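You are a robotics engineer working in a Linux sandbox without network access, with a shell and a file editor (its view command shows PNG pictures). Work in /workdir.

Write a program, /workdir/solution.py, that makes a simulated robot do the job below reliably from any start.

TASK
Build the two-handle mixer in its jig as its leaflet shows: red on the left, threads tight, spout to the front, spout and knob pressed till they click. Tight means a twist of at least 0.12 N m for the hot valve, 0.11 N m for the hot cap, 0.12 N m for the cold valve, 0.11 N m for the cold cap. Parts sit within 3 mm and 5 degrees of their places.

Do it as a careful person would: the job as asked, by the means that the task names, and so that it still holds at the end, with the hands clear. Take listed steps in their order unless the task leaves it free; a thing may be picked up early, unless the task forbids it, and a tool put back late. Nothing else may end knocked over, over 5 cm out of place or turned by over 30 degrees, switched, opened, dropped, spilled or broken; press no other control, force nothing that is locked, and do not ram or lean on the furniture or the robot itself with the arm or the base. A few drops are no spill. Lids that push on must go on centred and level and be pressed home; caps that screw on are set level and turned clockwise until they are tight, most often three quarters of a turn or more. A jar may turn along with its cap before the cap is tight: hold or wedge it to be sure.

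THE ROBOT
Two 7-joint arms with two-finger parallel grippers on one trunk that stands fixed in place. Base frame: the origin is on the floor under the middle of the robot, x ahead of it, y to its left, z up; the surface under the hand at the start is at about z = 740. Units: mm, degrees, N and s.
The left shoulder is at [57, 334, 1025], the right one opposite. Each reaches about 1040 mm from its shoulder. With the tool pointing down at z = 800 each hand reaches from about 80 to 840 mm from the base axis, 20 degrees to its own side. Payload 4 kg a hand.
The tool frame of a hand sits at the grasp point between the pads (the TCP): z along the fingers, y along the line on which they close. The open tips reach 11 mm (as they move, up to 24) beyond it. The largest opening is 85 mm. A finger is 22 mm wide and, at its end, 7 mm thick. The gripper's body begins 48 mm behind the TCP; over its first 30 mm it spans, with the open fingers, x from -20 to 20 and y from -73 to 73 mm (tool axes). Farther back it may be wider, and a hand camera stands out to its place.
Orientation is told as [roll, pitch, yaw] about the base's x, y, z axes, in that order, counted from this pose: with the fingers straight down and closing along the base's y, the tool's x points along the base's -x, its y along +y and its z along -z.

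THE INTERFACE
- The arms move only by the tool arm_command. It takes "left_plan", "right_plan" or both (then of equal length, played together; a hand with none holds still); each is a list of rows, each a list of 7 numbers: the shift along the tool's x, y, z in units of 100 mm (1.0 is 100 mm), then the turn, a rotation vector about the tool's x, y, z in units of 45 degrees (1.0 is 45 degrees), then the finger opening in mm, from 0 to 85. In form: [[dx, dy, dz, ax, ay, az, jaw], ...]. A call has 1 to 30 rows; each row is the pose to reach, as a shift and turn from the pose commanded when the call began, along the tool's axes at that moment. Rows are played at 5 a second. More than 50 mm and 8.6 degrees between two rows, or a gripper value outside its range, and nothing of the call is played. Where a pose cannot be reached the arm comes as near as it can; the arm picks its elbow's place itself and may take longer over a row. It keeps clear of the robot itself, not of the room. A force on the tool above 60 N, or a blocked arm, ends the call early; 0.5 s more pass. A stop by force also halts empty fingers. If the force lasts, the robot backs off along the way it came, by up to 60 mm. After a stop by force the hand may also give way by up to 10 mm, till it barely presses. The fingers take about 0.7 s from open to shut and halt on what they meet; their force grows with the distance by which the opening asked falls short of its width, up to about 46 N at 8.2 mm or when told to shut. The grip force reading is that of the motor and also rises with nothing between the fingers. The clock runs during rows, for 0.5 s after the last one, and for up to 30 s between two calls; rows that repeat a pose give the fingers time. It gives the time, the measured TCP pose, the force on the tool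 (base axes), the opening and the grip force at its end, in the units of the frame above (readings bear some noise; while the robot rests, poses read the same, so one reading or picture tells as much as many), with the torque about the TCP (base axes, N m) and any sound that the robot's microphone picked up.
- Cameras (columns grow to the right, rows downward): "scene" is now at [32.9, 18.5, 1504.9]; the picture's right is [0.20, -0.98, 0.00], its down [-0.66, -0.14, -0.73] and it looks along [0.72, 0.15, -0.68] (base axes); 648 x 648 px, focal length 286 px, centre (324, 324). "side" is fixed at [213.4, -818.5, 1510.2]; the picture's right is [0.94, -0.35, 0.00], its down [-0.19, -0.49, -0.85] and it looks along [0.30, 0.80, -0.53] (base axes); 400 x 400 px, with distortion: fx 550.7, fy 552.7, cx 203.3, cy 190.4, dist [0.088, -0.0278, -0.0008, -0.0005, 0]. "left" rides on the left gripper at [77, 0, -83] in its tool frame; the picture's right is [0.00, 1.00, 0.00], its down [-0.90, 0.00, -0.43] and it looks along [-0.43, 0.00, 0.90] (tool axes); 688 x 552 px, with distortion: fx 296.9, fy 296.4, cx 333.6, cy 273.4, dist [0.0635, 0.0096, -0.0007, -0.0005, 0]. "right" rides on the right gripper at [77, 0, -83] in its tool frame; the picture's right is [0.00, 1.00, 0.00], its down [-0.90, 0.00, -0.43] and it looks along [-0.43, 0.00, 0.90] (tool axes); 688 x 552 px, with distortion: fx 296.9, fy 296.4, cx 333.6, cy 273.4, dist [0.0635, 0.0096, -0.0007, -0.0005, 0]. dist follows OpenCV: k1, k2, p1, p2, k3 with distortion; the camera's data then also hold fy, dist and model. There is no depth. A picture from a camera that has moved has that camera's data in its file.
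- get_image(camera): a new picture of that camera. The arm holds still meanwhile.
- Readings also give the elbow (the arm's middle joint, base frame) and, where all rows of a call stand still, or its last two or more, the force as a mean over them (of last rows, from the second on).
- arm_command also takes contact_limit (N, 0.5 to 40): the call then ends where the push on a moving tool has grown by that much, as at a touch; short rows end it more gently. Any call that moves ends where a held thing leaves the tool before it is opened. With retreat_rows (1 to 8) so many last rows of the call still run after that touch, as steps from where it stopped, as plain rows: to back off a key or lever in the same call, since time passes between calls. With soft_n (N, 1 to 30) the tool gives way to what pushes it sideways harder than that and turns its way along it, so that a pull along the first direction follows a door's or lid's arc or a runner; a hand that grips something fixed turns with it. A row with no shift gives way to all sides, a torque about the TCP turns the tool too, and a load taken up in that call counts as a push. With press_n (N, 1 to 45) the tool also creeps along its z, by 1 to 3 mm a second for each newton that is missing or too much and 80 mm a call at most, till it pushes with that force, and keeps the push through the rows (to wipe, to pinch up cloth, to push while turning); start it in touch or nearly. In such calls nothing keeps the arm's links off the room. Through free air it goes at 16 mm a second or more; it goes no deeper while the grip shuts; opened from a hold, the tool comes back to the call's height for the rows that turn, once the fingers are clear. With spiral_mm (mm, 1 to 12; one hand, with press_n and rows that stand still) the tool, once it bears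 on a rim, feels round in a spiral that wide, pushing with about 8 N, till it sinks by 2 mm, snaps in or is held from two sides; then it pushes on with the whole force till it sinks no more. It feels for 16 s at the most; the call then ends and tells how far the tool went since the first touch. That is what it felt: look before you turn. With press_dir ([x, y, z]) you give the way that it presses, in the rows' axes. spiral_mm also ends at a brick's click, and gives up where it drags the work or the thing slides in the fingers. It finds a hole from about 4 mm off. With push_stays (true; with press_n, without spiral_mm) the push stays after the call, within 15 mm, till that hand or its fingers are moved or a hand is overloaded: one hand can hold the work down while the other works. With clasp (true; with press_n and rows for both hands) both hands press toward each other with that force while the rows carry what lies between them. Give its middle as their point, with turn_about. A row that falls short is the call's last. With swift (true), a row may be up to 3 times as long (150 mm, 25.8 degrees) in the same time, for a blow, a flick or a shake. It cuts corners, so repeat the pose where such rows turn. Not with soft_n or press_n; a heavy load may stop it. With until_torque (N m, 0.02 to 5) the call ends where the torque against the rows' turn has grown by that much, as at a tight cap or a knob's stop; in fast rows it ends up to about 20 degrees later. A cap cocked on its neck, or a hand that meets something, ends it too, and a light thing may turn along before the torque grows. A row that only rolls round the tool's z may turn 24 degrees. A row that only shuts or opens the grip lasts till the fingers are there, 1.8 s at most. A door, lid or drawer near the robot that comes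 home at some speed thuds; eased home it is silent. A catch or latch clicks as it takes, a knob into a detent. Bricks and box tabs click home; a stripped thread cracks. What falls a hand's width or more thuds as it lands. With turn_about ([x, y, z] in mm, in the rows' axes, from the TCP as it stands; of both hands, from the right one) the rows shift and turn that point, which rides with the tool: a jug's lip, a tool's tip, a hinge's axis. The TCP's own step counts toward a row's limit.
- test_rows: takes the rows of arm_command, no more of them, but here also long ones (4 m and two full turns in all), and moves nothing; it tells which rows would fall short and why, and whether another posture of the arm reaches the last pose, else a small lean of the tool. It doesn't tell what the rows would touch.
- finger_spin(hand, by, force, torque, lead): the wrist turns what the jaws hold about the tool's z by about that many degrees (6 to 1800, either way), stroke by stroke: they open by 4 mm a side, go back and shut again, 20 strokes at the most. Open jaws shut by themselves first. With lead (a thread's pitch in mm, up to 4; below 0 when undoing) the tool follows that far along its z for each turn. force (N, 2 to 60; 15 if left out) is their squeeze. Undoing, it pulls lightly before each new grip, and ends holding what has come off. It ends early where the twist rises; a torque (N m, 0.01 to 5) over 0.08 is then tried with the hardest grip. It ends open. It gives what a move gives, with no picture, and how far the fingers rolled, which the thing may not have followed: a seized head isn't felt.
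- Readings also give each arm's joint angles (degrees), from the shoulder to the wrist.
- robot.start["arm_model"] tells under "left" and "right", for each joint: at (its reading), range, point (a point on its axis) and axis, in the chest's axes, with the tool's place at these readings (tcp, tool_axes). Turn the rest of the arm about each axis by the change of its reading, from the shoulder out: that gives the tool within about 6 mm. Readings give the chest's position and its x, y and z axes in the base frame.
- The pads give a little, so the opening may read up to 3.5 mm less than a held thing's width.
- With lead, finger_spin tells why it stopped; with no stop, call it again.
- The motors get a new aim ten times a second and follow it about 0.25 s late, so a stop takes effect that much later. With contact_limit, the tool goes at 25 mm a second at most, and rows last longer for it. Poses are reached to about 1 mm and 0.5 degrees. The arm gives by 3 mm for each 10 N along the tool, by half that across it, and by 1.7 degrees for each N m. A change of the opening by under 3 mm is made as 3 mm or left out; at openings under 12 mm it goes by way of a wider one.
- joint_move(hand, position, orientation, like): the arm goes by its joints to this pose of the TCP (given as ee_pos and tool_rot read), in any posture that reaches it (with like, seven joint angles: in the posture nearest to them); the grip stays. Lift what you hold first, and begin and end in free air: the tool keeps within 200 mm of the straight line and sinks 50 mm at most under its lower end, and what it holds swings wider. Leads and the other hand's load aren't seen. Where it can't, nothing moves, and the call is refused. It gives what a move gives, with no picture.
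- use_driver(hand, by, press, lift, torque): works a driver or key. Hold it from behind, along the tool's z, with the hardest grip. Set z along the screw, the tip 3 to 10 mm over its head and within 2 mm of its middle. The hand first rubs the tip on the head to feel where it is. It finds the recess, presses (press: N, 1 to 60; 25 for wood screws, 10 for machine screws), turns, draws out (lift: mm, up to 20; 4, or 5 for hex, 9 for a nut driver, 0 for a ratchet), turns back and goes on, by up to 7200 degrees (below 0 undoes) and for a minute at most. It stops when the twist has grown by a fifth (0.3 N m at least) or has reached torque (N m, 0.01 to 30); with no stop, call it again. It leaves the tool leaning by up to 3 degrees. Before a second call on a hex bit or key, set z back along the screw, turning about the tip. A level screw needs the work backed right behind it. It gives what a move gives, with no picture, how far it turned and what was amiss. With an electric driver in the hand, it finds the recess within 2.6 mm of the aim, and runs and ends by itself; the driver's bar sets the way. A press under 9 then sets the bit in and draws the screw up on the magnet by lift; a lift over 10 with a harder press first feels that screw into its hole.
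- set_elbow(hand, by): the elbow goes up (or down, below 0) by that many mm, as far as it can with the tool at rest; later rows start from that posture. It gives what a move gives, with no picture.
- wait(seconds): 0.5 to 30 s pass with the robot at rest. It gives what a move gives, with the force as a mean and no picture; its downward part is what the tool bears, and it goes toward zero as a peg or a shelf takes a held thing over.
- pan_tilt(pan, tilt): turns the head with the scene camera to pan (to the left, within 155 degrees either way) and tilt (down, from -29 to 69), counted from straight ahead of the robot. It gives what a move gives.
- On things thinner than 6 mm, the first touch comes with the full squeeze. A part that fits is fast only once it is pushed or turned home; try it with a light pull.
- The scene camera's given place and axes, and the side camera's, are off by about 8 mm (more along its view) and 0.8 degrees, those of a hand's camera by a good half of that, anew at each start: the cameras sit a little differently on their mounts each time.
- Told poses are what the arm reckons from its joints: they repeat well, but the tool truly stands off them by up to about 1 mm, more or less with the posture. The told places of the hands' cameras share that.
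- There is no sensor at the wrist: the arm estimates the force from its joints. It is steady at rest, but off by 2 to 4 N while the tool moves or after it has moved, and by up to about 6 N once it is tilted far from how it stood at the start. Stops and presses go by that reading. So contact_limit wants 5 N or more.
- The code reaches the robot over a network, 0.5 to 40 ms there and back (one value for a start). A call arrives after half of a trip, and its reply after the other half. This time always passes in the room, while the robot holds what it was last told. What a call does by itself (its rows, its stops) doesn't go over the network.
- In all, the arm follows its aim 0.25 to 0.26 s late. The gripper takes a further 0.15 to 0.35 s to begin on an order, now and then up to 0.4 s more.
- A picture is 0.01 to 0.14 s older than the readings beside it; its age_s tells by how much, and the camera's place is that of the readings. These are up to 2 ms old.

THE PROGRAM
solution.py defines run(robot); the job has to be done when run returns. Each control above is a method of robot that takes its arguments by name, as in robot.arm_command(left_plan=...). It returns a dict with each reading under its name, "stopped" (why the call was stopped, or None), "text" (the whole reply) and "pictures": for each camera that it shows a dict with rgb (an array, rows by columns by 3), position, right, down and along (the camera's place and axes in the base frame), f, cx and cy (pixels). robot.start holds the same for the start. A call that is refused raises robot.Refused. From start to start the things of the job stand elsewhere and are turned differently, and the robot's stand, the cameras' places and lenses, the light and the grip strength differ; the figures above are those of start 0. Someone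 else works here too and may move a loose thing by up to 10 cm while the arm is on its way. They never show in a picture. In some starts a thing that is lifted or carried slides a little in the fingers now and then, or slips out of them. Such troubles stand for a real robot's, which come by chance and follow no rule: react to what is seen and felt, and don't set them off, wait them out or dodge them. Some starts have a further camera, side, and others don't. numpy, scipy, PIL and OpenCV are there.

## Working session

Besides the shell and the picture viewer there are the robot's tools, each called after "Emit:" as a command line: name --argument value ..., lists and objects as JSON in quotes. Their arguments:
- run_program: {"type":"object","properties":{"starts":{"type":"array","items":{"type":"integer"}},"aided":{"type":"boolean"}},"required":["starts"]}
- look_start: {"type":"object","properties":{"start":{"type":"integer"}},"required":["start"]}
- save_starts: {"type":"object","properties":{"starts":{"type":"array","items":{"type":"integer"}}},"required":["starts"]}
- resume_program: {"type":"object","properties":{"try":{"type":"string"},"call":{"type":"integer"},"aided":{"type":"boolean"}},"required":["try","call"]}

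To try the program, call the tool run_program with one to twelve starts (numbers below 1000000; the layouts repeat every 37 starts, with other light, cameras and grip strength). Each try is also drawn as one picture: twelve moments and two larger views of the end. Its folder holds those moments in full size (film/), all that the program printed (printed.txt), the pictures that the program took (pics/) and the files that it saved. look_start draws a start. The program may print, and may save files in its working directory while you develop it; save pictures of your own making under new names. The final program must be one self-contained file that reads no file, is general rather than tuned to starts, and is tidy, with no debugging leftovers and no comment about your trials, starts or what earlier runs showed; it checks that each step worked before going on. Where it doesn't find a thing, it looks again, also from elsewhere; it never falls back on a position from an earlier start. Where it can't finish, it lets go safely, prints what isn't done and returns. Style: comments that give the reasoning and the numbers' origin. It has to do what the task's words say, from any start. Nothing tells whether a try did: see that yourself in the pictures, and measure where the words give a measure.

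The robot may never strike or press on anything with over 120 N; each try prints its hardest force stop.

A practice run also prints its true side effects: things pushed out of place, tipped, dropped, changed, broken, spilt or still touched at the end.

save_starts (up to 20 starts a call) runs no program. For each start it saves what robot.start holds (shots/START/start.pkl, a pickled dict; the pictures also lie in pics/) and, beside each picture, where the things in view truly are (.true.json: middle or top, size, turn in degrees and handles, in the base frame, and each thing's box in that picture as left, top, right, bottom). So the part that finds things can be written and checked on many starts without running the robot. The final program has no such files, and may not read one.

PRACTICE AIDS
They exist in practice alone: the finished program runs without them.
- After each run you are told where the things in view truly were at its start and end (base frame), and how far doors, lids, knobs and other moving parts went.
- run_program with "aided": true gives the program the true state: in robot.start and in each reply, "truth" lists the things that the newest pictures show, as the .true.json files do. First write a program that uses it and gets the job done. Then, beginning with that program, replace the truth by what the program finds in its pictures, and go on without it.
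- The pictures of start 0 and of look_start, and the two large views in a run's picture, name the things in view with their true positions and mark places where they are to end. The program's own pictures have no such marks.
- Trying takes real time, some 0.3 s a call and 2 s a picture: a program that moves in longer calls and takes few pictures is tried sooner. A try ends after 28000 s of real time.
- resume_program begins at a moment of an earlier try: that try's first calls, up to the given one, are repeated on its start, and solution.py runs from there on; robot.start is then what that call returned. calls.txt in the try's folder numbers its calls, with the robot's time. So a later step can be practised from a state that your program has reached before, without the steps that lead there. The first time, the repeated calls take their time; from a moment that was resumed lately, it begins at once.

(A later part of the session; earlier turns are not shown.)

```bash
cd /workdir; for r in runs/03[4-9]_* runs/04[01]_*; do echo -n "$(basename $r): "; awk '/^# plan rod True/{p=1; printf "%s %s %s %s tilt %s lean %s/%s |", $5,$7,$8,$9,$(NF-3),$(NF-1),$NF} p&&/^#   (lower|spiral)/{printf " %s %s",$2,$3} /^# measure rod/{if(p) printf " score %s ;",$5; p=0} /^# rod:/{printf " [%s]",$0; p=0}' $r/log.txt; echo; done
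```

```text
034_start10: right [778.1 -45.3 799.4] tilt 1 lean 20/20 | lower 1.2 score 0.46 ;
034_start12: left [730.7 0.9 798.4] tilt 1 lean 14/15 | lower 0.4 score 0.49 ;
034_start16: right [ 730.4 -149.2 tilt 1 lean 11/10 | lower 1.0 score 0.47 ;
034_start18: right [ 779.2 -198.9 tilt 1 lean 15/15 | lower 1.7 score 0.48 ;
034_start19: right [732.1 -99.5 798.8] tilt 0 lean 10/10 | lower 0.9 score 0.43 ;
034_start20: right [ 828.2 -146.7 tilt 2 lean 19/20 | lower -2.0 score 0.53 ;
034_start23: right [728.7 -49.4 798.9] tilt 1 lean 16/15 | lower 0.4 score 0.52 ;
034_start24: right [ 829.4 -199.3 tilt 0 lean 20/20 | lower -0.4 score 0.6 ;
034_start4: right [ 780.2 -149.8 tilt 0 lean 15/15 | lower 0.8 score 0.61 ;
035_start24: right [ 829.4 -199.3 tilt 0 lean 20/20 | lower -0.4 score 0.6 ;
036_start25: right [829.3 -51.5 799.5] tilt 1 lean 31/30 | lower 1.7 score 0.51 ;
036_start26: right [ 730.4 -148.7 tilt 0 lean 10/10 | lower 0.3 score 0.31 ;
036_start27: right [ 729.6 -200. tilt 0 lean 5/5 | lower 1.9 score 0.56 ;
036_start28: right [778.4 -51.6 797.7] tilt 1 lean 19/20 | lower -0.1 score 0.37 ;
036_start29: right [ 829. -149.3 tilt 1 lean 20/20 | lower -1.7 score 0.6 ;
036_start30: right [729.5 -49.3 799.2] tilt 1 lean 16/15 | lower 0.9 score 0.46 ;
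036_start31: right [729.6 -98.5 798.2] tilt 1 lean 10/10 | lower -0.0 score 0.54 ;
036_start33: right [780. -99.6 799.1] tilt 1 lean 20/20 | lower 1.2 score 0.52 ;
036_start34: 
037_start34: 
038_start15: right [829.7 -99.4 799.3] tilt 0 lean 30/30 | lower 1.2 score 0.58 ;
038_start21: right [ 781.8 -100.6 tilt 1 lean 16/15 | [# rod: the part slipped out of the fingers]left [ 600.1 -157.2 tilt 88 lean 48/40 | lower 1.4 score 0.46 ;
038_start3: right [779.7 -99.5 799.4] tilt 0 lean 15/15 | lower 1.2 score 0.49 ;
038_start34: right [ 780.5 -100.2 tilt 1 lean 15/15 | lower 0.7 score 0.55 ;
038_start35: right [730.4 -49.4 798. tilt 1 lean 16/15 | lower 0.0 score 0.3 ;
038_start36: right [ 781.4 -100.4 tilt 1 lean 15/15 | lower 0.5 score 0.54 ;
038_start6: right [ 729.2 -201.2 tilt 1 lean 4/5 | lower 0.1 score 0.44 ;
038_start66: right [ 831.7 -149.8 tilt 1 lean 21/20 | lower 1.6 score 0.48 ;
038_start70: right [ 779.1 -100.5 tilt 0 lean 15/15 | lower 1.6 score 0.52 ;
039_start21: right [ 781.8 -100.6 tilt 1 lean 16/15 | [# rod: the part slipped out of the fingers]left [ 600.1 -157.2 tilt 88 lean 48/40 | lower 1.4 score 0.46 ;
040_start21: right [ 781.8 -100.6 tilt 1 lean 16/15 | [# rod: the part slipped out of the fingers]left [ 600.1 -157.2 tilt 88 lean 48/40 | lower 1.4 score 0.46 ;
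041_start111: left [781.2 -1.8 799.8] tilt 2 lean 21/20 | lower 1.7 score 0.51 ;
041_start113: left [729.8 -2.2 799.7] tilt 2 lean 15/15 | lower 1.5 score 0.5 ;
041_start116: right [828.1 -98.8 800.5] tilt 2 lean 21/20 | lower 25.6 lower 25.2 lower 16.9 lower 15.0 lower 12.1 lower 5.5 score 0.18 ;
041_start118: left [829.6 1.5 800.4] tilt 1 lean 30/30 | lower 2.5 score 0.42 ;
041_start124: right [829.6 -99.7 798.4] tilt 1 lean 30/30 | lower 0.3 score 0.55 ;
041_start125: right [ 829.3 -149.9 tilt 0 lean 20/20 | lower 1.6 score 0.39 ;
041_start128: right [830.2 -97.9 799.6] tilt 2 lean 31/30 | lower 2.2 score 0.49 ;
041_start132: right [ 780.7 -101.1 tilt 0 lean 15/15 | lower 2.3 score 0.48 ;
041_start143: right [ 829.8 -150.4 tilt 1 lean 19/20 | lower 1.1 score 0.38 ;awk: fatal: cannot open file `runs/037_start34/log.txt' for reading: No such file or directory
```

```bash
cd /workdir; cat src/a_base.py | sed -n 1,364p
```

```text
"""Builds the two-handle mixer in its jig, in the order of its leaflet.

1. The head's camera finds the board. Each hand's camera is then calibrated on the jig, and the
   parts are found by laying their shapes over its pictures.
2. For each step, the arm and grasp are chosen that bring the part to its seat with the most room.
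   The part is lowered by touch, let go, and looked at.
3. Valves and caps are turned till their threads stop them; knob and spout are pressed till the
   click is heard.
4. A step that goes wrong, as when a part is moved or slips, is tried again from a new look.
"""
import itertools
from contextlib import suppress
from functools import cache, cached_property
from typing import NamedTuple

import cv2
import numpy as np
from scipy import ndimage
from scipy.optimize import least_squares
from scipy.spatial import cKDTree
from scipy.spatial.transform import Rotation

# ------------------------------------------------------------------------------------------
# Geometry. Millimetres and degrees; a pose is a 4 x 4 matrix.
# ------------------------------------------------------------------------------------------
X, Y, Z = np.eye(3)


def unit(v):
    return v / (np.linalg.norm(v, axis=-1, keepdims=True) + 1e-12)


def shifted(x=0.0, y=0.0, z=0.0):
    pose = np.eye(4)
    pose[:3, 3] = x, y, z
    return pose


def turned(axis, degrees=1.0):
    """The turn by the rotation vector axis * degrees."""
    pose = np.eye(4)
    pose[:3, :3] = cv2.Rodrigues(np.radians(np.asarray(axis, float) * degrees))[0]
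    return pose


def turned_about(point, axis, degrees=1.0):
    return shifted(*point) @ turned(axis, degrees) @ shifted(*-np.asarray(point))


def spun(pose, turns):
    return [pose @ turned(Z, turn) for turn in turns]


def rotation_vector(pose):
    return np.degrees(cv2.Rodrigues(np.ascontiguousarray(pose[:3, :3]))[0].ravel())


def apply(pose, points):
    return np.asarray(points) @ pose[:3, :3].T + pose[:3, 3]


def angle(a, b):
    return np.degrees(np.arccos(min(max(a @ b / np.sqrt((a @ a) * (b @ b)), -1.0), 1.0)))


def swing(a, b):
    """The shortest turn that takes direction a to direction b."""
    return turned(unit(np.cross(a, b)), angle(a, b))


def heading(v):
    return np.degrees(np.arctan2(v[1], v[0]))


def towards(degrees):
    """The level direction with this heading."""
    return apply(turned(Z, degrees), X)


def wrap(degrees, period=360.0):
    return (degrees + period / 2) % period - period / 2


def tilt(pose):
    return angle(pose[:3, 2], Z)


inv = np.linalg.inv

# ------------------------------------------------------------------------------------------
# Shapes. The sizes were measured in close pictures taken with a calibrated hand camera.
# ------------------------------------------------------------------------------------------
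# PLAIN has no colour to go by; VAGUE has no edge sharp enough to fit either.
CHROME, BRASS, RED, BLUE, WHITE, WOOD, HOLE, LETTER, PLAIN, VAGUE = range(10)


def lathe(profile, material, place=np.eye(4), facets=36):
    """Rings of a turned solid. A profile point is (r, z) or (r, z, material from here on);
    r < 0 stands for a hexagon with that distance to its flats."""
    phi = np.arange(facets) * 360.0 / facets
    circle = np.stack([np.cos(np.radians(phi)), np.sin(np.radians(phi)), 0 * phi], 1)
    hexagon = circle / np.cos(np.radians(wrap(phi, 60)))[:, None]
    rings, materials = [], []
    for r, z, *change in profile:
        material = change[0] if change else material
        rings.append(apply(place, (circle * r if r >= 0 else hexagon * -r) + z * Z))
        materials.append(material)
    return rings, materials


def block(depth, width, bottom, top, material, corner=0.0, place=np.eye(4), hollow=0.0):
    """Rings of a box, with its upright corners rounded; the middle of its top may be left out."""
    half = np.array([depth, width]) / 2
    corners = half * [[1, -1], [1, 1], [-1, 1], [-1, -1], [1, -1]]
    line = np.vstack([np.linspace(a, b, int(np.linalg.norm(b - a) / 4), endpoint=False)
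                      for a, b in zip(corners, corners[1:])])
    if corner:
        core = np.clip(line, corner - half, half - corner)
        line = core + corner * unit(line - core)
    rings = [apply(place, np.c_[line * scale, np.full(len(line), z)])
             for scale, z in ((hollow, bottom), (1, bottom), (1, top), (hollow, top))]
    return rings, [material] * 4


class Shape:
    """A surface made of sheets of rings: its faces, its possible edges and its voxels."""

    def __init__(self, *sheets, opaque=True, voxel=0.8):
        faces, edges, self.grids, self.opaque, self.voxel = [], [], [], opaque, voxel
        for rings, materials in sheets:
            grid, paint = [rings[0]], []
            for a, b, material in zip(rings, rings[1:], materials):
                steps = int(np.ceil(np.linalg.norm(b - a, axis=1).max() / 3))
                grid += list(np.linspace(a, b, steps + 1)[1:])
                paint += [material] * steps
            grid = np.array(grid)
            self.grids.append(grid)
            ahead = np.roll(grid, -1, 1)
            area = np.cross(ahead[:-1] - grid[1:], ahead[1:] - grid[:-1]) / 2
            normal = unit(area)
            paint = np.broadcast_to(np.array(paint)[:, None, None], normal.shape[:2] + (1,))
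            middle = (grid[1:] + grid[:-1] + ahead[1:] + ahead[:-1]) / 4
            faces.append(np.dstack([middle, area, paint]).reshape(-1, 7))
            # Each edge with its ends, its two faces and their materials: round, then along.
            edges.append(np.dstack([grid[1:-1], ahead[1:-1], normal[:-1], normal[1:],
                                    paint[:-1], paint[1:]]).reshape(-1, 14))
            edges.append(np.dstack([grid[:-1], grid[1:], np.roll(normal, 1, 1), normal,
                                    paint, paint]).reshape(-1, 14))
        faces, edges = np.vstack(faces), np.vstack(edges)
        self.points, self.paint = faces[:, :3], faces[:, 6].astype(int)
        self.normals, self.areas = unit(faces[:, 3:6]), np.linalg.norm(faces[:, 3:6], axis=1)
        edges = edges[(edges[:, 12:] != VAGUE).any(1)]
        self.edge_points = (edges[:, :3] + edges[:, 3:6]) / 2
        self.edge_steps = edges[:, 3:6] - edges[:, :3]
        self.edge_faces = edges[:, 6:12].reshape(-1, 2, 3)
        self.creased = ((self.edge_faces.prod(1).sum(1) < np.cos(np.radians(25)))
                        | (edges[:, 12] != edges[:, 13]) & (edges[:, 13] != LETTER))
        vertices = np.vstack([grid.reshape(-1, 3) for grid in self.grids])
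        self.low, self.high = vertices.min(0), vertices.max(0)
        self.centre = (self.low + self.high) / 2
        self.radius = np.linalg.norm(vertices - self.centre, axis=1).max()
        # One vertex for each 2.5 mm cell is dense enough to test clearances.
        self.cloud = vertices[np.unique(np.round(vertices / 2.5), axis=0, return_index=True)[1]]
        self.sample = self.cloud[np.linspace(0, len(self.cloud) - 1, 48).astype(int)]

    @cached_property
    def voxels(self):
        solid = np.zeros(((self.high - self.low) / self.voxel).astype(int) + 4, bool)
        for grid in self.grids:
            closed = np.concatenate([grid, grid[:, :1]], 1).astype(np.float32)
            dense = cv2.resize(closed, None, fx=8, fy=6).reshape(-1, 3)
            solid[tuple(((dense - self.low) / self.voxel + 1.5).astype(int).T)] = True
        return ndimage.binary_fill_holes(solid)

    def hides(self, points, eye):
        """Which of the points (in the shape's frame) this solid hides from the eye."""
        ray = unit(eye - points)
        with np.errstate(divide="ignore", invalid="ignore"):
            ends = np.stack([(self.low - points) / ray, (self.high - points) / ray])
        enter, leave = np.maximum(ends.min(0).max(1), 0.5), ends.max(0).min(1)
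        hidden = (leave > enter) & self.opaque
        if hidden.any():
            steps = np.linspace(enter[hidden], leave[hidden], int(min(self.radius, 40)) + 10)
            cells = (points[hidden] + steps[..., None] * ray[hidden] - self.low) / self.voxel + 1.5
            hidden[hidden] = self.voxels[tuple(cells.astype(int).T)].any(1)
        return hidden

    def outline(self, eye):
        """Indices of the edges that show from the eye: creases and the silhouette."""
        facing = np.einsum("nij,nj->ni", self.edge_faces, eye - self.edge_points) > 0
        drawn = np.flatnonzero((facing[:, 0] != facing[:, 1]) | (facing[:, 0] & self.creased))
        lifted = self.edge_points[drawn] + 1.2 * unit(self.edge_faces[drawn].sum(1))
        return drawn[~self.hides(lifted, eye)]


def valve_shape(colour):
    return Shape(lathe([(0, 0), (8, 0), (9, 1), (9, 12), (-11, 12), (-11, 21, colour), (-11, 32),
                        (6.5, 32), (6.5, 37.7), (3.8, 37.7, BRASS), (3.8, 57), (2.6, 57),
                        (2.6, 66.2), (1.8, 67), (0, 67)], BRASS))


def cap_shape(colour):
    return Shape(lathe([(0, 0), (3.3, 0, colour), (12, 0), (12, 13), (10.6, 15), (4, 15, LETTER),
                        (0, 15)], HOLE))


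def handle_shape():
    hub = lathe([(4.3, 1.2), (5.5, 0), (11, 0), (11, 20), (5.5, 20), (4.3, 18.8), (4.3, 1.2)],
                CHROME)
    arm = [(0, 9), (3.5, 9)] + [(5.5 * np.sin(phi), 23.5 - 5.5 * np.cos(phi))
                                for phi in np.linspace(0.69, np.pi, 9)]
    return Shape(hub, *(lathe(arm, CHROME, shifted(z=10) @ turned(Z, spin) @ turned(Y, 90), 16)
                        for spin in (0, 90, 180, 270)))


def spout_stem():
    """Spigot, collar and riser."""
    return lathe([(0, 0), (8, 0), (9, 1), (9, 26, CHROME), (16, 26), (16, 29), (9, 37), (9, 113)],
                 BRASS, facets=24)


def spout_shape():
    """The stem on the z axis, a half circle towards x, and the nozzle."""
    rings, materials = spout_stem()
    tube = rings[-1]
    rings += [apply(turned_about((45, 0, 113), Y, bend), tube) for bend in range(6, 181, 6)]
    nozzle, _ = lathe([(9, 118), (10.7, 118), (10.7, 133), (0, 133)], CHROME,
                      turned_about((45, 0, 113), Y, 180), 24)
    rings += nozzle
    return Shape((rings, materials + [CHROME] * (len(rings) - len(materials))))


def tube(x, y, outer, inner, bottom, top, material):
    return lathe([(inner, bottom), (outer, bottom), (outer, top), (inner, top), (inner, bottom)],
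                 material, shifted(x, y))


TABLE_TOP = 740.0
# The work frame lies on the board's top, under the spout's hub; x points to the back.
BOARD_LOW, BOARD_HIGH = np.array([-120.0, -340.0]), np.array([200.0, 340.0])
BOARD_THICKNESS = 10.0
PORT_Y, PORT_TOP, PLATE_TOP, HUB_TOP = 51.0, 70.0, 56.0, 86.0
GUIDE_X, GUIDE_TOP = 34.0, 63.0
HOT_HOLDER, COLD_HOLDER = (-65.0, 140.0), (-65.0, -140.0)
ROD_STAND, SPOUT_STAND = (130.0, -150.0), (140.0, 140.0)
PEG_X, PEG_Y = 25.0, 160.0


def fixture_shapes():
    """What is fixed to the board: the body in its jig, and the parts' wooden holders."""
    def socket(x, y, outer, mouth, bore, top, material, sides):
        return lathe([(0, 38), (outer, 38, sides), (outer, top, material), (mouth, top, VAGUE),
                      (bore, top - mouth + bore), (bore, 40), (0, 40)], VAGUE, shifted(x, y))

    sheets = {
        "hot port": socket(0, PORT_Y, 14.5, 10.6, 9.5, PORT_TOP, BRASS, BRASS),
        "cold port": socket(0, -PORT_Y, 14.5, 10.6, 9.5, PORT_TOP, BRASS, BRASS),
        "hot holder": tube(*HOT_HOLDER, 17, 9.5, 0, 13, WOOD),
        "cold holder": tube(*COLD_HOLDER, 17, 9.5, 0, 13, WOOD),
        "rod stand": tube(*ROD_STAND, 10, 3, 0, 24, WOOD),
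        "spout stand": tube(*SPOUT_STAND, 17, 9.5, 0, 24, WOOD),
        "hub": socket(0, 0, 16, 10.7, 9.5, HUB_TOP, CHROME, VAGUE),
        "guide": socket(GUIDE_X, 0, 8, 4, 3.3, GUIDE_TOP, CHROME, VAGUE),
        "jig": block(50, 170, 0, 36, WOOD),
        "plate": block(51, 159, 36, PLATE_TOP, VAGUE, corner=14),
        "hot peg": tube(PEG_X, PEG_Y, 3.5, 0.1, 0, 12, VAGUE),
        "cold peg": tube(PEG_X, -PEG_Y, 3.5, 0.1, 0, 12, VAGUE),
    }
    return {name: Shape(sheet) for name, sheet in sheets.items()}


COLLAR = 83.0  # its middle, from the rod's foot
ROD_PROFILE = [(0, 0), (2.5, 0), (2.5, 81), (5, 81), (5, 85), (2.5, 85), (2.5, 94), (1.5, 95),
               (0, 95)]
SHAPES = {
    "hot valve": valve_shape(RED),
    "cold valve": valve_shape(BLUE),
    "shroud": Shape(lathe([(19.5, 0), (21.7, 0), (19, 32.3), (16, 38), (7, 38), (7, 36), (15, 36),
                           (17, 32), (19.5, 0)], CHROME)),
    "handle": handle_shape(),
    "hot cap": cap_shape(RED),
    "cold cap": cap_shape(BLUE),
    "rod": Shape(lathe(ROD_PROFILE, CHROME, facets=20)),
    # Lying, the rod's flanks mirror the board, and all that shows is a bright streak.
    "lying rod": Shape(lathe(ROD_PROFILE, VAGUE, facets=20),
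                       lathe([(0, 0.5), (1.6, 0.5), (1.6, 82), (2.8, 82), (2.8, 86.5), (1.6, 86.5),
                              (1.6, 93), (0, 93)], CHROME, facets=20), opaque=False),
    "knob": Shape(lathe([(0, 10), (2.8, 10), (2.8, 0), (7.5, 0), (7.5, 15.5), (4, 20), (0, 20)],
                        WHITE, facets=24)),
    "ring": Shape(lathe([(16.8, 1), (17.8, 0), (21, 0), (21, 16), (17.8, 16), (16.8, 15),
                         (16.8, 1)], CHROME, facets=48)),
    "spout": spout_shape(),
    "stem": Shape(spout_stem()),
}
FIXTURES = fixture_shapes()
BOARD = Shape(block(*BOARD_HIGH - BOARD_LOW, -BOARD_THICKNESS, 0, PLAIN, hollow=0.99,
                    place=shifted(*(BOARD_LOW + BOARD_HIGH) / 2)), opaque=False)
# The leaflet, 420 mm wide, leans back behind the board, up to 60 mm off its middle.
LEAFLET = np.array([(222 + 0.6 * z, y, z) for y in range(-270, 271, 10) for z in range(0, 270, 10)])


class Thing:
    """A shape at a pose. Its tag stays the same wherever it is put."""

    def __init__(self, kind, pose, shape=None, tag=None):
        self.kind, self.pose, self.shape = kind, pose, shape or SHAPES[kind]
        self.tag = tag or object()

    def at(self, pose):
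        return Thing(self.kind, pose, self.shape, self.tag)

    @property
    def centre(self):
        return apply(self.pose, self.shape.centre)

    @property
    def cloud(self):
        return apply(self.pose, self.shape.cloud)

    @property
    def sample(self):
        return apply(self.pose, self.shape.sample)


# ------------------------------------------------------------------------------------------
# The hand, in its tool frame, as measured in pictures taken by the other hand.
# ------------------------------------------------------------------------------------------
CAMERA_IN_TOOL, CAMERA_DOWN = np.array([77.0, 0.0, -83.0]), np.array([-0.9, 0.0, -0.43])
PAD_HALF_WIDTH = 11.0


def tip_reach(opening):
    """How far the tips stand beyond the TCP: the fingers swing on 57 mm links, which gives
    the stated 11 mm when open and 24 mm when nearly shut."""
    return np.sqrt(57.15 ** 2 - (opening / 2 - 5.4) ** 2) - 32.5


def hand_boxes(opening):
    """The hand as boxes [low, high] for y >= 0; the other half is their mirror image."""
    y, tip = opening / 2, tip_reach(opening)
    return np.array([
        [(-11, y, tip - 38), (11, y + 7, tip)],                     # pad
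        [(-9, y + 7, tip - 38), (9, y + 14.5, tip - 6)],            # finger behind the pad
        [(-14, y + 1, tip - 54), (14, y + 31, tip - 38)],           # knuckle
        [(-18, y * 0.7, -48), (18, min(y + 43, 76), tip - 54)],     # links
        [(-20, 0, -100), (20, min(y + 56, 76), -48)],               # palm
        [(-42, 0, -350), (42, 42, -98)],                            # wrist
        [(-56, 0, -120), (-30, 20, -83)],                           # plug
        [(30, 0, -128), (98, 14, -83)],                             # camera and its bracket
        [(30, 0, -168), (80, 47, -136)],                            # the arm's sensor head
    ], float)


def both_halves(boxes):
    mirrored = boxes.copy()
    mirrored[:, :, 1] = -boxes[:, ::-1, 1]
    return np.concatenate([boxes, mirrored])


def hand_shape(opening):
    """The hand as a thing that is in the way of the other one and of its view."""
    return Shape(*(block(*(high - low)[:2], low[2], high[2], PLAIN,
                         place=shifted(*(low + high)[:2] / 2))
                   for low, high in both_halves(hand_boxes(opening))), voxel=3)
```

```bash
cd /workdir; cat t44.py; python t44.py 041_start116 407 413 425 437
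```

```text
from dev import *
run=sys.argv[1]; T,arms,V=tapeviews(run); V={v.n:v for v in V}
ns=[int(a) for a in sys.argv[2:]]
sheet([label(half(full(V[n]),0.75),n) for n in ns],W=1560)
```

View /workdir/v/a.png

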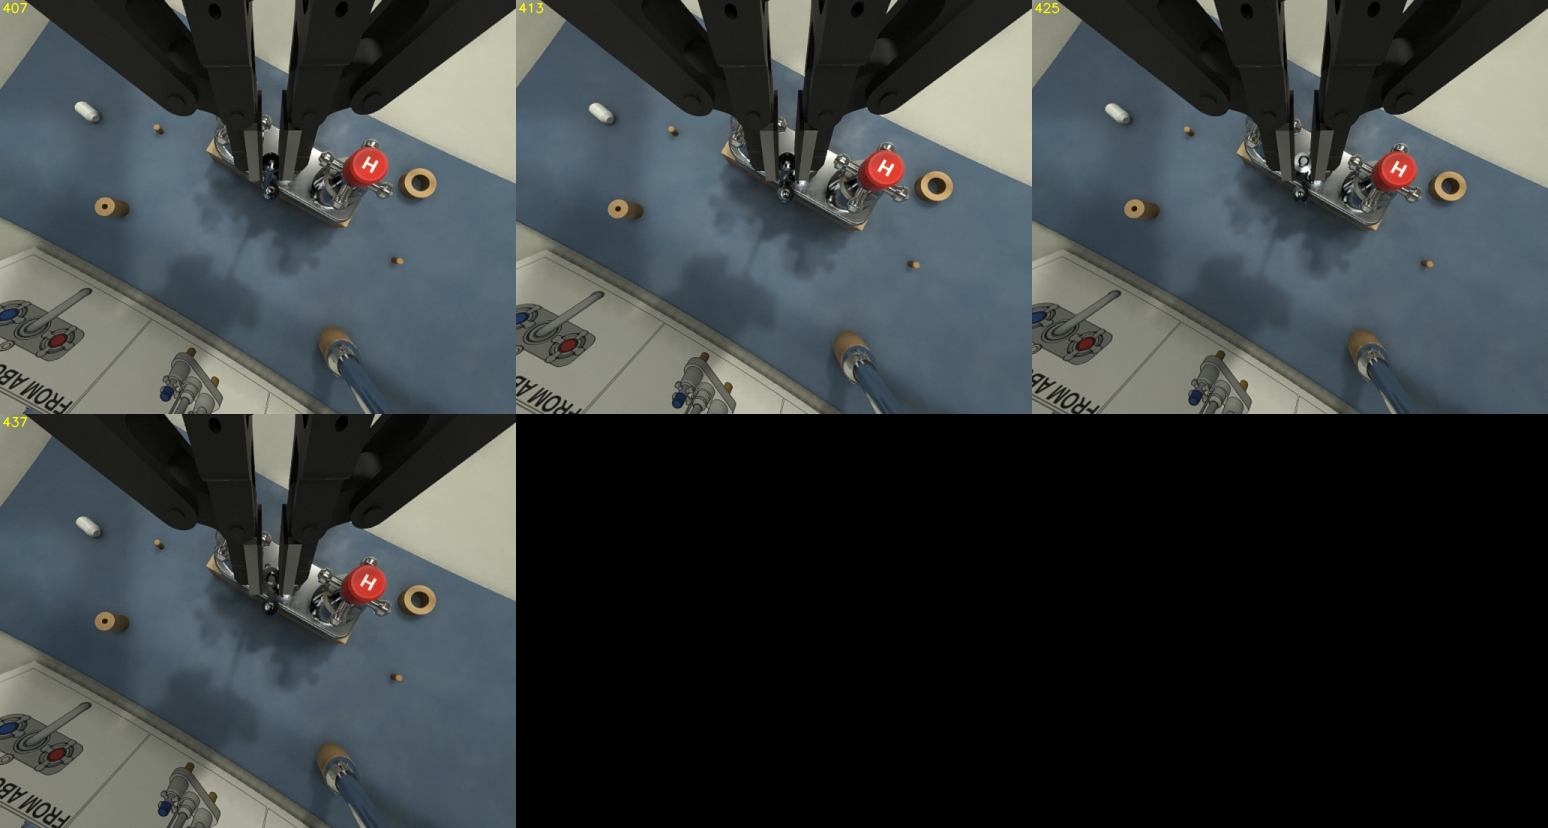

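```bash
cd /workdir; python t63.py 041_start116 "waste rod" 394 450; cat src/f_plan.py
```

```text
396 {'centre': [830.0, -100.0, 797.0], 'yaw': -90.0, 'tilt': 0, 'foot_top_z': [750.0, 845.0]}
398 {'centre': [830.0, -100.0, 797.0], 'yaw': -90.0, 'tilt': 0, 'foot_top_z': [750.0, 845.0]}
400 {'centre': [830.0, -100.0, 797.0], 'yaw': -90.0, 'tilt': 0, 'foot_top_z': [750.0, 845.0]}
407 {'centre': [736.0, 47.0, 868.0], 'yaw': -79.0, 'tilt': 2, 'foot_top_z': [820.0, 916.0]}
413 {'centre': [732.0, 46.0, 867.0], 'yaw': -77.0, 'tilt': 5, 'foot_top_z': [819.0, 915.0]}
419 {'centre': [730.0, 46.0, 869.0], 'yaw': -75.0, 'tilt': 7, 'foot_top_z': [821.0, 917.0]}
425 {'centre': [727.0, 45.0, 869.0], 'yaw': -75.0, 'tilt': 12, 'foot_top_z': [822.0, 917.0]}
431 {'centre': [725.0, 43.0, 870.0], 'yaw': -74.0, 'tilt': 18, 'foot_top_z': [822.0, 917.0]}
437 {'centre': [722.0, 41.0, 873.0], 'yaw': -72.0, 'tilt': 24, 'foot_top_z': [827.0, 919.0]}
447 {'centre': [742.0, 26.0, 788.0], 'yaw': 108.0, 'tilt': 142, 'foot_top_z': [747.0, 830.0]}
449 {'centre': [742.0, 26.0, 788.0], 'yaw': 108.0, 'tilt': 142, 'foot_top_z': [747.0, 830.0]}


# ------------------------------------------------------------------------------------------
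# Choosing how to take a part. The pads always close across its axis; the hand may come in along
# that axis or at a slant to it. A slant brings far places within reach, and it stands a lying
# part up: the hand leans one way to take it and the other way to set it down.
# ------------------------------------------------------------------------------------------
class Grip(NamedTuple):
    narrow: float        # the part's width between the pads, from
    wide: float          # to
    low: float           # the stretch of its axis that the pads may cover, from
    high: float          # to
    slant: float = 180   # the most that the hand may slant from that axis
    play: float = 10     # how much wider the fingers open
    cost: float = 0
    centred: float = 20  # at a smaller slant the part is held in the middle of the pads' width


VALVE_GRIP = Grip(22, 25.4, 14, 30, play=8)  # across the flats, or the corners if it lies
HANDLE_GRIP = Grip(30, 41, 4, 12, slant=15, play=7)  # between its arms
CAP_GRIP = Grip(24, 24, 2, 12)
GRIPS = {
    "hot valve": [VALVE_GRIP],
    "cold valve": [VALVE_GRIP],
    "shroud": [Grip(38.5, 41.5, 17, 31)],
    "handle": [HANDLE_GRIP],
    "hot cap": [CAP_GRIP],
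    "cold cap": [CAP_GRIP],
    "rod": [Grip(10, 10, 80, 86, slant=75), Grip(5, 5, 55, 69, play=14, cost=0.5)],
    "knob": [Grip(15, 15, 3, 15)],
    "ring": [Grip(42, 42, 4, 14, play=8)],
    "spout": [Grip(18, 18, 60, 80, play=14), Grip(18, 18, 85, 105, play=14)],
}
SLANTS = [0, 5, -5, 15, -15, *range(10, 181, 10), *range(-170, 0, 10)]
APPROACH, LIFT = 40.0, 35.0  # LIFT frees a part from the deepest holder


@cache
def grasps(grip, slant):
    """Tool poses in a part's frame that close along its y axis, with their costs, best first.
    A grasp is good if the grip's stretch lies 4 mm or more inside the pads' edges."""
    line, tip = np.linspace(grip.low * Z, grip.high * Z, 9), tip_reach(grip.narrow)
    found = []
    for depth, aside in itertools.product(np.arange(1, 14, 1.5), (0, -3, 3, -6, 6, -8, 8)):
        tool = (shifted(*line[4]) @ turned(Y, slant) @ FINGERS_DOWN
                @ shifted(aside, 0, depth - tip))
        x, _, z = apply(inv(tool), line).T
        hold = np.clip(np.minimum(PAD_HALF_WIDTH - abs(x), tip - z) / 4, 0, 1).mean()
        if hold > 0.35 and abs(slant) <= grip.slant and not (aside and abs(slant) < grip.centred):
            found.append((grip.cost + 3 * (1 - hold) + abs(aside) / 30, tool))
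    return sorted(found, key=lambda pair: pair[0])


@cache
def gripping_hand(grip):
    """The open hand and the shut pads, whose tips reach farthest."""
    return np.vstack([hand_boxes(grip.wide + grip.play), hand_boxes(grip.narrow)[:1]])


def gripping_frames(part):
    """The part's frame, turned about its axis to each way in which the pads can close on it."""
    if part.kind == "handle":
        return spun(part.pose, range(45, 360, 90))
    if "valve" in part.kind and tilt(part.pose) < 45:
        return spun(part.pose, range(30, 360, 60))
    level = heading(part.pose[2, :3])  # at this turn the y axis is level
    return spun(part.pose, level + np.arange(0, 360, 10))


@cache
def pinches(kind):
    """Places where the pads could close on a part, usual or not: pairs of opposite points of its
    surface, as their middle, their direction and their distance."""
    shape, found = SHAPES[kind], []
    total = np.cumsum(shape.areas)
    for k in np.searchsorted(total, np.linspace(0, total[-1], 122)[1:-1]):
        point, normal = shape.points[k], shape.normals[k]
        deep = (point - shape.points) @ normal
        aside = np.linalg.norm(shape.points - point + deep[:, None] * normal, axis=1)
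        width = deep[(aside < 2.5) & (shape.normals @ normal < -0.9) & (deep < 45)].max(initial=0)
        if width > 4:
            found.append((point - width / 2 * normal, normal, round(width)))
    return found


def way_out(scene, part):
    """The shift that frees a part with the least rubbing: straight up, unless it has fallen under
    something."""
    if tilt(part.pose) < 30:
        return LIFT * Z
    nearest, cloud = cKDTree(scene.obstacles(part)), part.cloud
    ways = [Z] + [apply(turned(Z, side) @ turned(Y, slope), Z)
                  for slope in (40, 75) for side in range(0, 360, 30)]

    def rubbing(way):
        points = np.vstack([cloud + k * way for k in range(5, 61, 5)])
        return (nearest.query(points, distance_upper_bound=3)[0] < 3).sum() - 10 * way[2]

    return LIFT * min(ways, key=rubbing)


def strain(arm, tool, rise):
    """How awkward the pose is, with the moves straight up and straight back from it."""
    lean = angle(tool[:3, 2], -Z)
    if lean > 92:
        return np.inf
    effort = max(map(arm.effort, (tool, raised(tool, rise), backed_off(tool, APPROACH))))
    return effort + (lean / 50) ** 2 + abs(tool[1, 3] - arm.shoulder[1]) / 1000


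def crowding(scene, points, tool, grip, rise):
    """A cost that grows as the hand, open or shut, comes near the floor or the points, at this
    pose or on the way straight up from it."""
    boxes = gripping_hand(grip)
    floor, room = floor_clearance(scene, tool, boxes), AMPLE
    for height in np.arange(0, rise, 25):
        if floor > 0.8 and room > 1:
            room = min(room, hand_clearance(raised(tool, height), boxes, points))
    return 1 / floor + 4 / room + scene.staleness(tool) if floor > 0.8 and room > 1 else np.inf


def spares(part, tool, grip):
    """Whether the hand comes in and shuts without touching the part anywhere but in the grip."""
    cloud, wide_open = part.cloud, hand_boxes(grip.wide + grip.play)
    checks = [(0, hand_boxes(grip.wide + 2), 0.3), (0, wide_open, 1), (20, wide_open, 1),
              (0, wide_open[4:], 8), (APPROACH, wide_open[4:], 8)]
    return all(hand_clearance(backed_off(tool, back), boxes, cloud) > least
               for back, boxes, least in checks)


class Berths:
    """Places where a part may be set down: frames with their z axis along the part's, each with
    a cost. rise is how far above them the way down begins. With front, it matters where the
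    part's x axis ends up."""

    def __init__(self, frames, costs, rise, front=None):
        self.frames, self.rise, self.front = frames, rise, front
        self.costs = np.broadcast_to(costs, len(frames))

    def misfit(self, pose):
        return 0 if self.front is None else (angle(pose[:3, 0], self.front) / 40) ** 2

    def ranked(self, arm, grasp):
        """The reachable frames with their costs, cheapest first. The camera should look down on
        the work, since it guides the last millimetres."""
        found = []
        for frame, cost in zip(self.frames, self.costs):
            tool = frame @ grasp
            cost += strain(arm, tool, self.rise)
            if cost < np.inf:
                glance = angle(apply(tool, CAMERA_IN_TOOL) - tool[:3, 3], Z)
                found.append((cost + max(glance - 55, 0) / 30, frame))
        return sorted(found, key=lambda pair: pair[0])


def usable(ranked, extra_cost, slack):
    """The ranked frames with their extra cost added, but for those that can't be near the best."""
    found, best = [], np.inf
    for cost, frame in ranked:
        if cost < best + slack:
            cost += extra_cost(frame)
            best = min(best, cost)
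            found += [(cost, frame)] * bool(cost < np.inf)
    return found


class Plan(NamedTuple):
    cost: float
    arm: Arm
    grip: Grip
    grasp: np.ndarray  # the tool in either of the next two frames
    take: np.ndarray
    put: np.ndarray


def plan_move(arms, scene, part, berths):
    """The easiest way for one of the arms to bring the part to one of the berths, or None."""
    points = scene.obstacles(part)
    here = points[np.linalg.norm(points - part.centre, axis=1) < 300]
    there = points[cKDTree([frame[:3, 3] for frame in berths.frames]).query(points)[0] < 300]
    frames, options = gripping_frames(part), []
    for arm, grip, slant in itertools.product(arms, GRIPS[part.kind], SLANTS):
        for _, grasp in grasps(grip, slant)[:1]:
            takes = sorted(((strain(arm, frame @ grasp, LIFT)
                             + angle(frame[:3, :3] @ grasp[:3, 0], arm.pose[:3, 0]) / 400, frame)
                            for frame in frames), key=lambda pair: pair[0])
            puts = takes[0][0] < np.inf and berths.ranked(arm, grasp)
            if puts:
                options.append((takes[0][0] + puts[0][0], arm, grip, slant, takes, puts))
    # Clearances take long to reckon, so the search ends with the first few good plans.
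    plans, slack = [], 3 * (berths.front is not None)
    for bound, arm, grip, slant, takes, puts in sorted(options, key=lambda option: option[0]):
        found = []
        for grasp_cost, grasp in grasps(grip, slant):
            if len(found) == 3 or any(bound + grasp_cost + 0.5 > plan.cost for plan in plans):
                break

            def taking(frame):
                cost = crowding(scene, here, frame @ grasp, grip, LIFT)
                return cost if cost < np.inf and spares(part, frame @ grasp, grip) else np.inf

            good_takes = usable(takes, taking, slack)
            good_puts = good_takes and usable(
                puts, lambda frame: crowding(scene, there, frame @ grasp, grip, berths.rise), slack)
            pairs = [Plan(grasp_cost + take_cost + put_cost
                          + berths.misfit(put @ inv(take) @ part.pose), arm, grip, grasp, take, put)
                     for take_cost, take in good_takes for put_cost, put in good_puts]
            found += sorted(pairs, key=lambda plan: plan.cost)[:1]
        plans += sorted(found, key=lambda plan: plan.cost)[:1]
        if len(plans) == 5:
            break
    return min(plans, key=lambda plan: plan.cost, default=None)


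def plan_fetch(arms, scene, part, spots, skew):
    """The easiest way to bring a part out of an awkward place to one of the spots, just as it
    lies and by any pinch, or None. The pads may close askew by some degrees and swing it round."""
    points, cloud = scene.obstacles(part), part.cloud
    here = points[np.linalg.norm(points - part.centre, axis=1) < 350]
    options, middle = [], cloud.mean(0)
    for point, across, width in pinches(part.kind):
        point, across = apply(part.pose, point), part.pose[:3, :3] @ across
        slope = np.degrees(np.arcsin(np.clip(across[2], -1, 1)))
        slope *= abs(slope) > 15  # friction makes up for that much
        grip = Grip(width, width + 1 + abs(skew) // 3, -2, 2, centred=0)
        lacking = max(scene.floor(point) + 4.7 - point[2], 0)  # the very tips nip a thin part
        cost = abs(slope) / 40 + np.linalg.norm(point - middle) / 30 + lacking
        for flip, slant in itertools.product((1, -1), (*range(-32, 33, 8), 45, -45, 60, -60)):
            frame = (shifted(*point + lacking * Z) @ turned(Z, heading(flip * across) - 90 + skew)
                     @ turned(X, flip * slope))
            tool = frame @ grasps(grip, slant)[0][1]
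            options += [(cost + strain(arm, tool, LIFT), arm, grip, slant, frame) for arm in arms]
    axis = part.pose[:3, 2] * np.copysign(1, part.pose[2, 2])
    tip = min(angle(axis, Z), 40) * (part.kind == "handle")  # so that it falls flat
    lie = turned(unit(np.cross(axis, Z)), tip) @ shifted(*-part.centre)
    lie = raised(lie, -apply(lie, cloud)[:, 2].min())
    carries = [frame @ lie for spot in spots for frame in spun(shifted(*spot), range(0, 360, 30))]
    plans = []
    for cost, arm, grip, slant, frame in sorted(options, key=lambda option: option[0]):
        if cost == np.inf or len(plans) == 12:
            break
        clear = (pair for pair in grasps(grip, slant)
                 if floor_clearance(scene, frame @ pair[1], gripping_hand(grip)) > 0.8)
        for grasp_cost, grasp in itertools.islice(clear, 0, 7, 3):
            tool = frame @ grasp
            take_cost = cost + grasp_cost + crowding(scene, here, tool, grip, LIFT)
            if take_cost < np.inf and spares(part, tool, grip):
                ranked = sorted(((strain(arm, carry @ tool, LIFT), carry) for carry in carries),
                                key=lambda pair: pair[0])
                puts = usable(
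                    ranked, lambda carry: crowding(scene, points, carry @ tool, grip, LIFT), 0)
                plans += [Plan(take_cost + put_cost, arm, grip, grasp, frame, carry @ frame)
                          for put_cost, carry in puts[-1:]]
                break
    return min(plans, key=lambda plan: plan.cost, default=None)
```

```bash
cd /workdir; cat src/g_steps.py; grep -n "def settled" -A32 src/e_search.py
```

```text
# ------------------------------------------------------------------------------------------
# The leaflet's steps. Heights are those of a part's lower end above the board.
# ------------------------------------------------------------------------------------------
class Step(NamedTuple):
    name: str
    kind: str
    x: float
    y: float
    home: float          # its height in the end
    entry: float         # the top of what it goes into, onto or past
    proud: float = 0.0   # how far above home it comes to rest before it is screwed or pressed
    pitch: float = 0.0   # of its thread
    clicks: bool = False


ROD_FOOT = 39.5
STEPS = [
    Step("hot valve", "hot valve", 0, PORT_Y, 58, PORT_TOP, 4.5, 1.5),
    Step("cold valve", "cold valve", 0, -PORT_Y, 58, PORT_TOP, 4.5, 1.5),
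    Step("hot shroud", "shroud", 0, PORT_Y, PLATE_TOP, 125),
    Step("cold shroud", "shroud", 0, -PORT_Y, PLATE_TOP, 125),
    Step("hot handle", "handle", 0, PORT_Y, 96, 125),
    Step("cold handle", "handle", 0, -PORT_Y, 96, 125),
    Step("hot cap", "hot cap", 0, PORT_Y, 116, 125, 3.1, 1.0),
    Step("cold cap", "cold cap", 0, -PORT_Y, 116, 125, 3.1, 1.0),
    Step("rod", "rod", GUIDE_X, 0, ROD_FOOT, GUIDE_TOP),
    Step("knob", "knob", GUIDE_X, 0, 126, 134.5, 1.5, clicks=True),
    Step("ring", "ring", 0, 0, PLATE_TOP, 112),
    Step("spout", "spout", 0, 0, 59.5, HUB_TOP, 1.5, clicks=True),
]
ROD = next(step for step in STEPS if step.kind == "rod")
HOVER = 10.0  # above the entry
# The rod has play in its guide: it stands upright, or leans about this point by up to 2.5 degrees.
ROD_PIVOT, ROD_LEAN = np.array([GUIDE_X, 0, 51]), 2.5
SPOUT_TOP_GRIP = Grip(18, 18, 101, 125, slant=30, play=16)  # the pads reach into the bend


def seat_berths(step, scene):
    """The seat, in all the turns that the hand may have there. The handles' arms end square to
    the body. Ring and rod may slide down the last bit, as the fingers have little room there."""
    seat = scene.work @ shifted(step.x, step.y, step.home + step.proud)
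    first, stride = {"handle": (45, 90), "ring": (0, 5)}.get(step.kind, (0, 10))
    turns = range(first, 360, stride)
    drops = {"ring": (0, 6, 12, 18), "rod": (0, 5, 10)}.get(step.kind, (0,))
    return Berths([frame for drop in drops for frame in spun(raised(seat, drop), turns)],
                  np.repeat(drops, len(turns)) / 10, step.entry + HOVER - step.home - step.proud,
                  -scene.work[:3, 0] if step.kind == "spout" else None)


def free_spots(scene, part):
    """The handiest point on the board with room for the part and the fingers, and another."""
    grid = np.mgrid[-80:121:20, -300:301:20, :1].reshape(3, -1).T
    edge = np.minimum(grid[:, :2] - BOARD_LOW, BOARD_HIGH - grid[:, :2]).min(1)
    spots = apply(scene.work, grid)
    room = np.minimum(cKDTree(scene.obstacles(part)[:, :2]).query(spots[:, :2])[0], edge + 15)
    cost = (np.maximum(part.shape.radius + 35 - room, 0) * 20 + 2 * grid[:, 0]
            + np.abs(spots[:, 1]))
    spots = spots[np.argsort(cost)]
    return spots[0], next(spot for spot in spots if np.linalg.norm(spot - spots[0]) > 120)


def rest_berths(scene, part):
    """Ways to set the part down at a free spot: upright if it stands so, else on its side."""
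    middle = shifted(z=-part.shape.centre[2])
    radius = part.shape.high[1]
    lies = [(shifted(z=radius) @ ON_SIDE @ turned(Z, turn) @ middle, 2) for turn in (0, 180)]
    if part.kind in ("shroud", "handle", "hot cap", "cold cap", "knob", "ring"):
        lies = lies * (part.kind != "handle") + [(UPRIGHT, 0)]
    options = [(shifted(*spot) @ turned(Z, turn) @ lie, cost + extra) for lie, cost in lies
               for extra, spot in enumerate(free_spots(scene, part)) for turn in range(0, 360, 30)]
    return Berths(*zip(*options), LIFT)


def plan_step(arms, scene, part, step, takers):
    """A plan by which one of the takers brings the part to its seat, and True; or else to where
    it can be taken better, and False. The plan is None if they can't get at the part."""
    seat = seat_berths(step, scene)
    plan = plan_move(takers, scene, part, seat)
    if plan:
        return plan, True
    rest = rest_berths(scene, part)
    for _ in range(0 if step.kind == "spout" else 5):  # the spout doesn't lie as it is put
        plan = plan_move(takers, scene, part, rest)
        if not plan:
            break
        if plan_move(arms, scene, part.at(plan.put @ inv(plan.take) @ part.pose), seat):
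            return plan, False
        rest.costs = rest.costs + [3 * (angle(frame[:3, 2], plan.put[:3, 2]) < 40)
                                   for frame in rest.frames]
    fetches = (plan_fetch(takers, scene, part, free_spots(scene, part), skew)
               for skew in (0, 25, -25, 45, -45))
    return next(filter(None, fetches), None), False


def plan_turning(arms, scene, part, grip, start_turns, multiple, most):
    """The arm, its grasp in the part's frame and the longest clockwise stroke that it can make,
    as a multiple of so many degrees. The stroke may begin at any of the start turns."""
    points = scene.obstacles(part)
    points = points[np.linalg.norm(points - part.centre, axis=1) < 250]
    part_points = points[np.linalg.norm(points - part.centre, axis=1) < 40]
    options = []
    for slant in (0, 5, -5, 10, -10, 15, -15, 20, -20, 30, -30):
        roomy = [(cost + crowding(scene, part_points, part.pose @ grasp, grip, 1), grasp)
                 for cost, grasp in grasps(grip, slant)]
        grasp_cost, grasp = min(roomy, key=lambda pair: pair[0])
        tools = np.array(spun(part.pose, range(0, 360, 10))) @ grasp
        free = np.array([crowding(scene, points, tool, grip, 1) < np.inf for tool in tools])
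        for arm in arms:
            efforts = np.array([max(arm.effort(tool), arm.effort(backed_off(tool, APPROACH)))
                                for tool in tools])
            for start in start_turns:
                order = (start // 10 - np.arange(most // 10 + 1)) % 36
                count = np.cumprod((free & (efforts < 1.1))[order]).sum()
                stroke = 10 * (count - 1) // multiple * multiple
                if stroke >= 30:
                    options.append((grasp_cost + efforts[order[:count]].mean() + abs(slant) / 20
                                    + 1.5 * most / stroke, arm, turned(Z, start) @ grasp, stroke))
    if not options:
        raise Trouble(f"the hands can't get at the {part.kind}")
    return min(options, key=lambda option: option[0])[1:]


def plan_knob_touch(arms, scene, knob, top, level):
    """The arm, and its pose with the shut fingers on the knob's top. If they have to lie level,
    that is with their ends or, where the arm is too short for that, with their side."""
    points, boxes, tools = scene.obstacles(knob), hand_boxes(0), []
    for side in range(0, 360, 15):
        axis = np.cross(towards(side), Z)
        tools += [backed_off(tool_pose(top, side), tip_reach(0)),
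                  tool_pose(top, side, 90 * axis) @ shifted(PAD_HALF_WIDTH, 0, 8 - tip_reach(0))]
        for lean, roll in itertools.product(() if level else (20, 35, 50, 65), range(0, 360, 90)):
            tool = tool_pose(top, side + roll, lean * axis)
            corners = apply(tool, box_corners(both_halves(boxes[:1])))
            lowest = corners[corners[:, 2] < corners[:, 2].min() + 0.1].mean(0)
            tools.append(shifted(*top - lowest) @ tool)
    options = []
    for arm, tool in itertools.product(arms, tools):
        cost = strain(arm, tool, LIFT)
        if cost < np.inf:
            room = min(hand_clearance(raised(tool, up), boxes, points) for up in (0, LIFT))
            options += [(cost + 4 / room, arm, tool)] if room > 1 else []
    if not options:
        raise Trouble("the hands can't get at the knob")
    return min(options, key=lambda option: option[0])[1:]


def plan_spout_press(arms, scene, spout, poses):
    """The arm and its grasp on the top of the riser, good for the spout at both poses."""
    points, grip, options = scene.obstacles(spout), SPOUT_TOP_GRIP, []
    for slant, flip in itertools.product(range(-20, 21, 5), (0, 180)):
        flipped = ((cost, turned(Z, flip) @ grasp) for cost, grasp in grasps(grip, slant))
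        good = (pair for pair in flipped if spares(spout.at(np.eye(4)), pair[1], grip))
        for (cost, grasp), arm in itertools.product(itertools.islice(good, 1), arms):
            cost += sum(strain(arm, tool, 1) + crowding(scene, points, tool, grip, 1)
                        for tool in np.array(poses) @ grasp)
            options.append((cost + abs(slant) / 10, arm, grasp))
    cost, arm, grasp = min(options, key=lambda option: option[0])
    if cost == np.inf:
        raise Trouble("the hands can't get at the spout")
    return arm, grasp
212:def settled(part, scene):
213-    """A part that seems to lean by a few degrees, the error of its fit, stands flat: leaning on
214-    the board's edge or on a peg, it would lean by 12 or more. A rod lies on its foot and collar."""
215-    axis = part.pose[:3, 2] * np.sign(part.pose[2, 2])
216-    if part.shape is SHAPES["lying rod"]:
217-        seen = apply(part.pose, [0 * Z, COLLAR * Z])
218-        drops = seen[:, 2] - scene.floor(seen) - (2.5, 5)
219-        foot, collar = seen - np.outer(drops * (drops < 8), Z)
220-        level = turned_about(foot, rotation_vector(swing(part.pose[:3, 2], collar - foot)))
221-        return part.at(level @ shifted(*foot - seen[0]) @ part.pose)
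222-    if part.kind == "rod" and part.pose[2, 3] < scene.work[2, 3] + 6:  # in its stand
223-        return part.at(raised(part.pose, scene.work[2, 3] - part.pose[2, 3]))
224-    if part.kind in ("rod", "spout") or angle(axis, Z) > 7:
225-        return part
226-    return part.at(turned_about(part.centre, rotation_vector(swing(axis, Z))) @ part.pose)
227-
228-
229-def relocate(part, scene, views):
230-    """The part as close views show it, if it is still about where it was; else None."""
231-    x, y, _ = apply(inv(scene.work), part.centre)
232-    scene.loose.remove(part)
233-    guesses = [(part.kind, inv(scene.work) @ part.pose[None], 4), lying_at(part.kind, x, y, 6)]
234-    score, found = max(candidates(part.kind, guesses, views, scene), key=lambda pair: pair[0],
235-                       default=(0, None))
236-    if score > 0.8 * LIKELY:
237-        scene.loose.append(settled(found, scene))
238-        return scene.loose[-1]
239-    scene.mirages.append(part)
240-    return None
```

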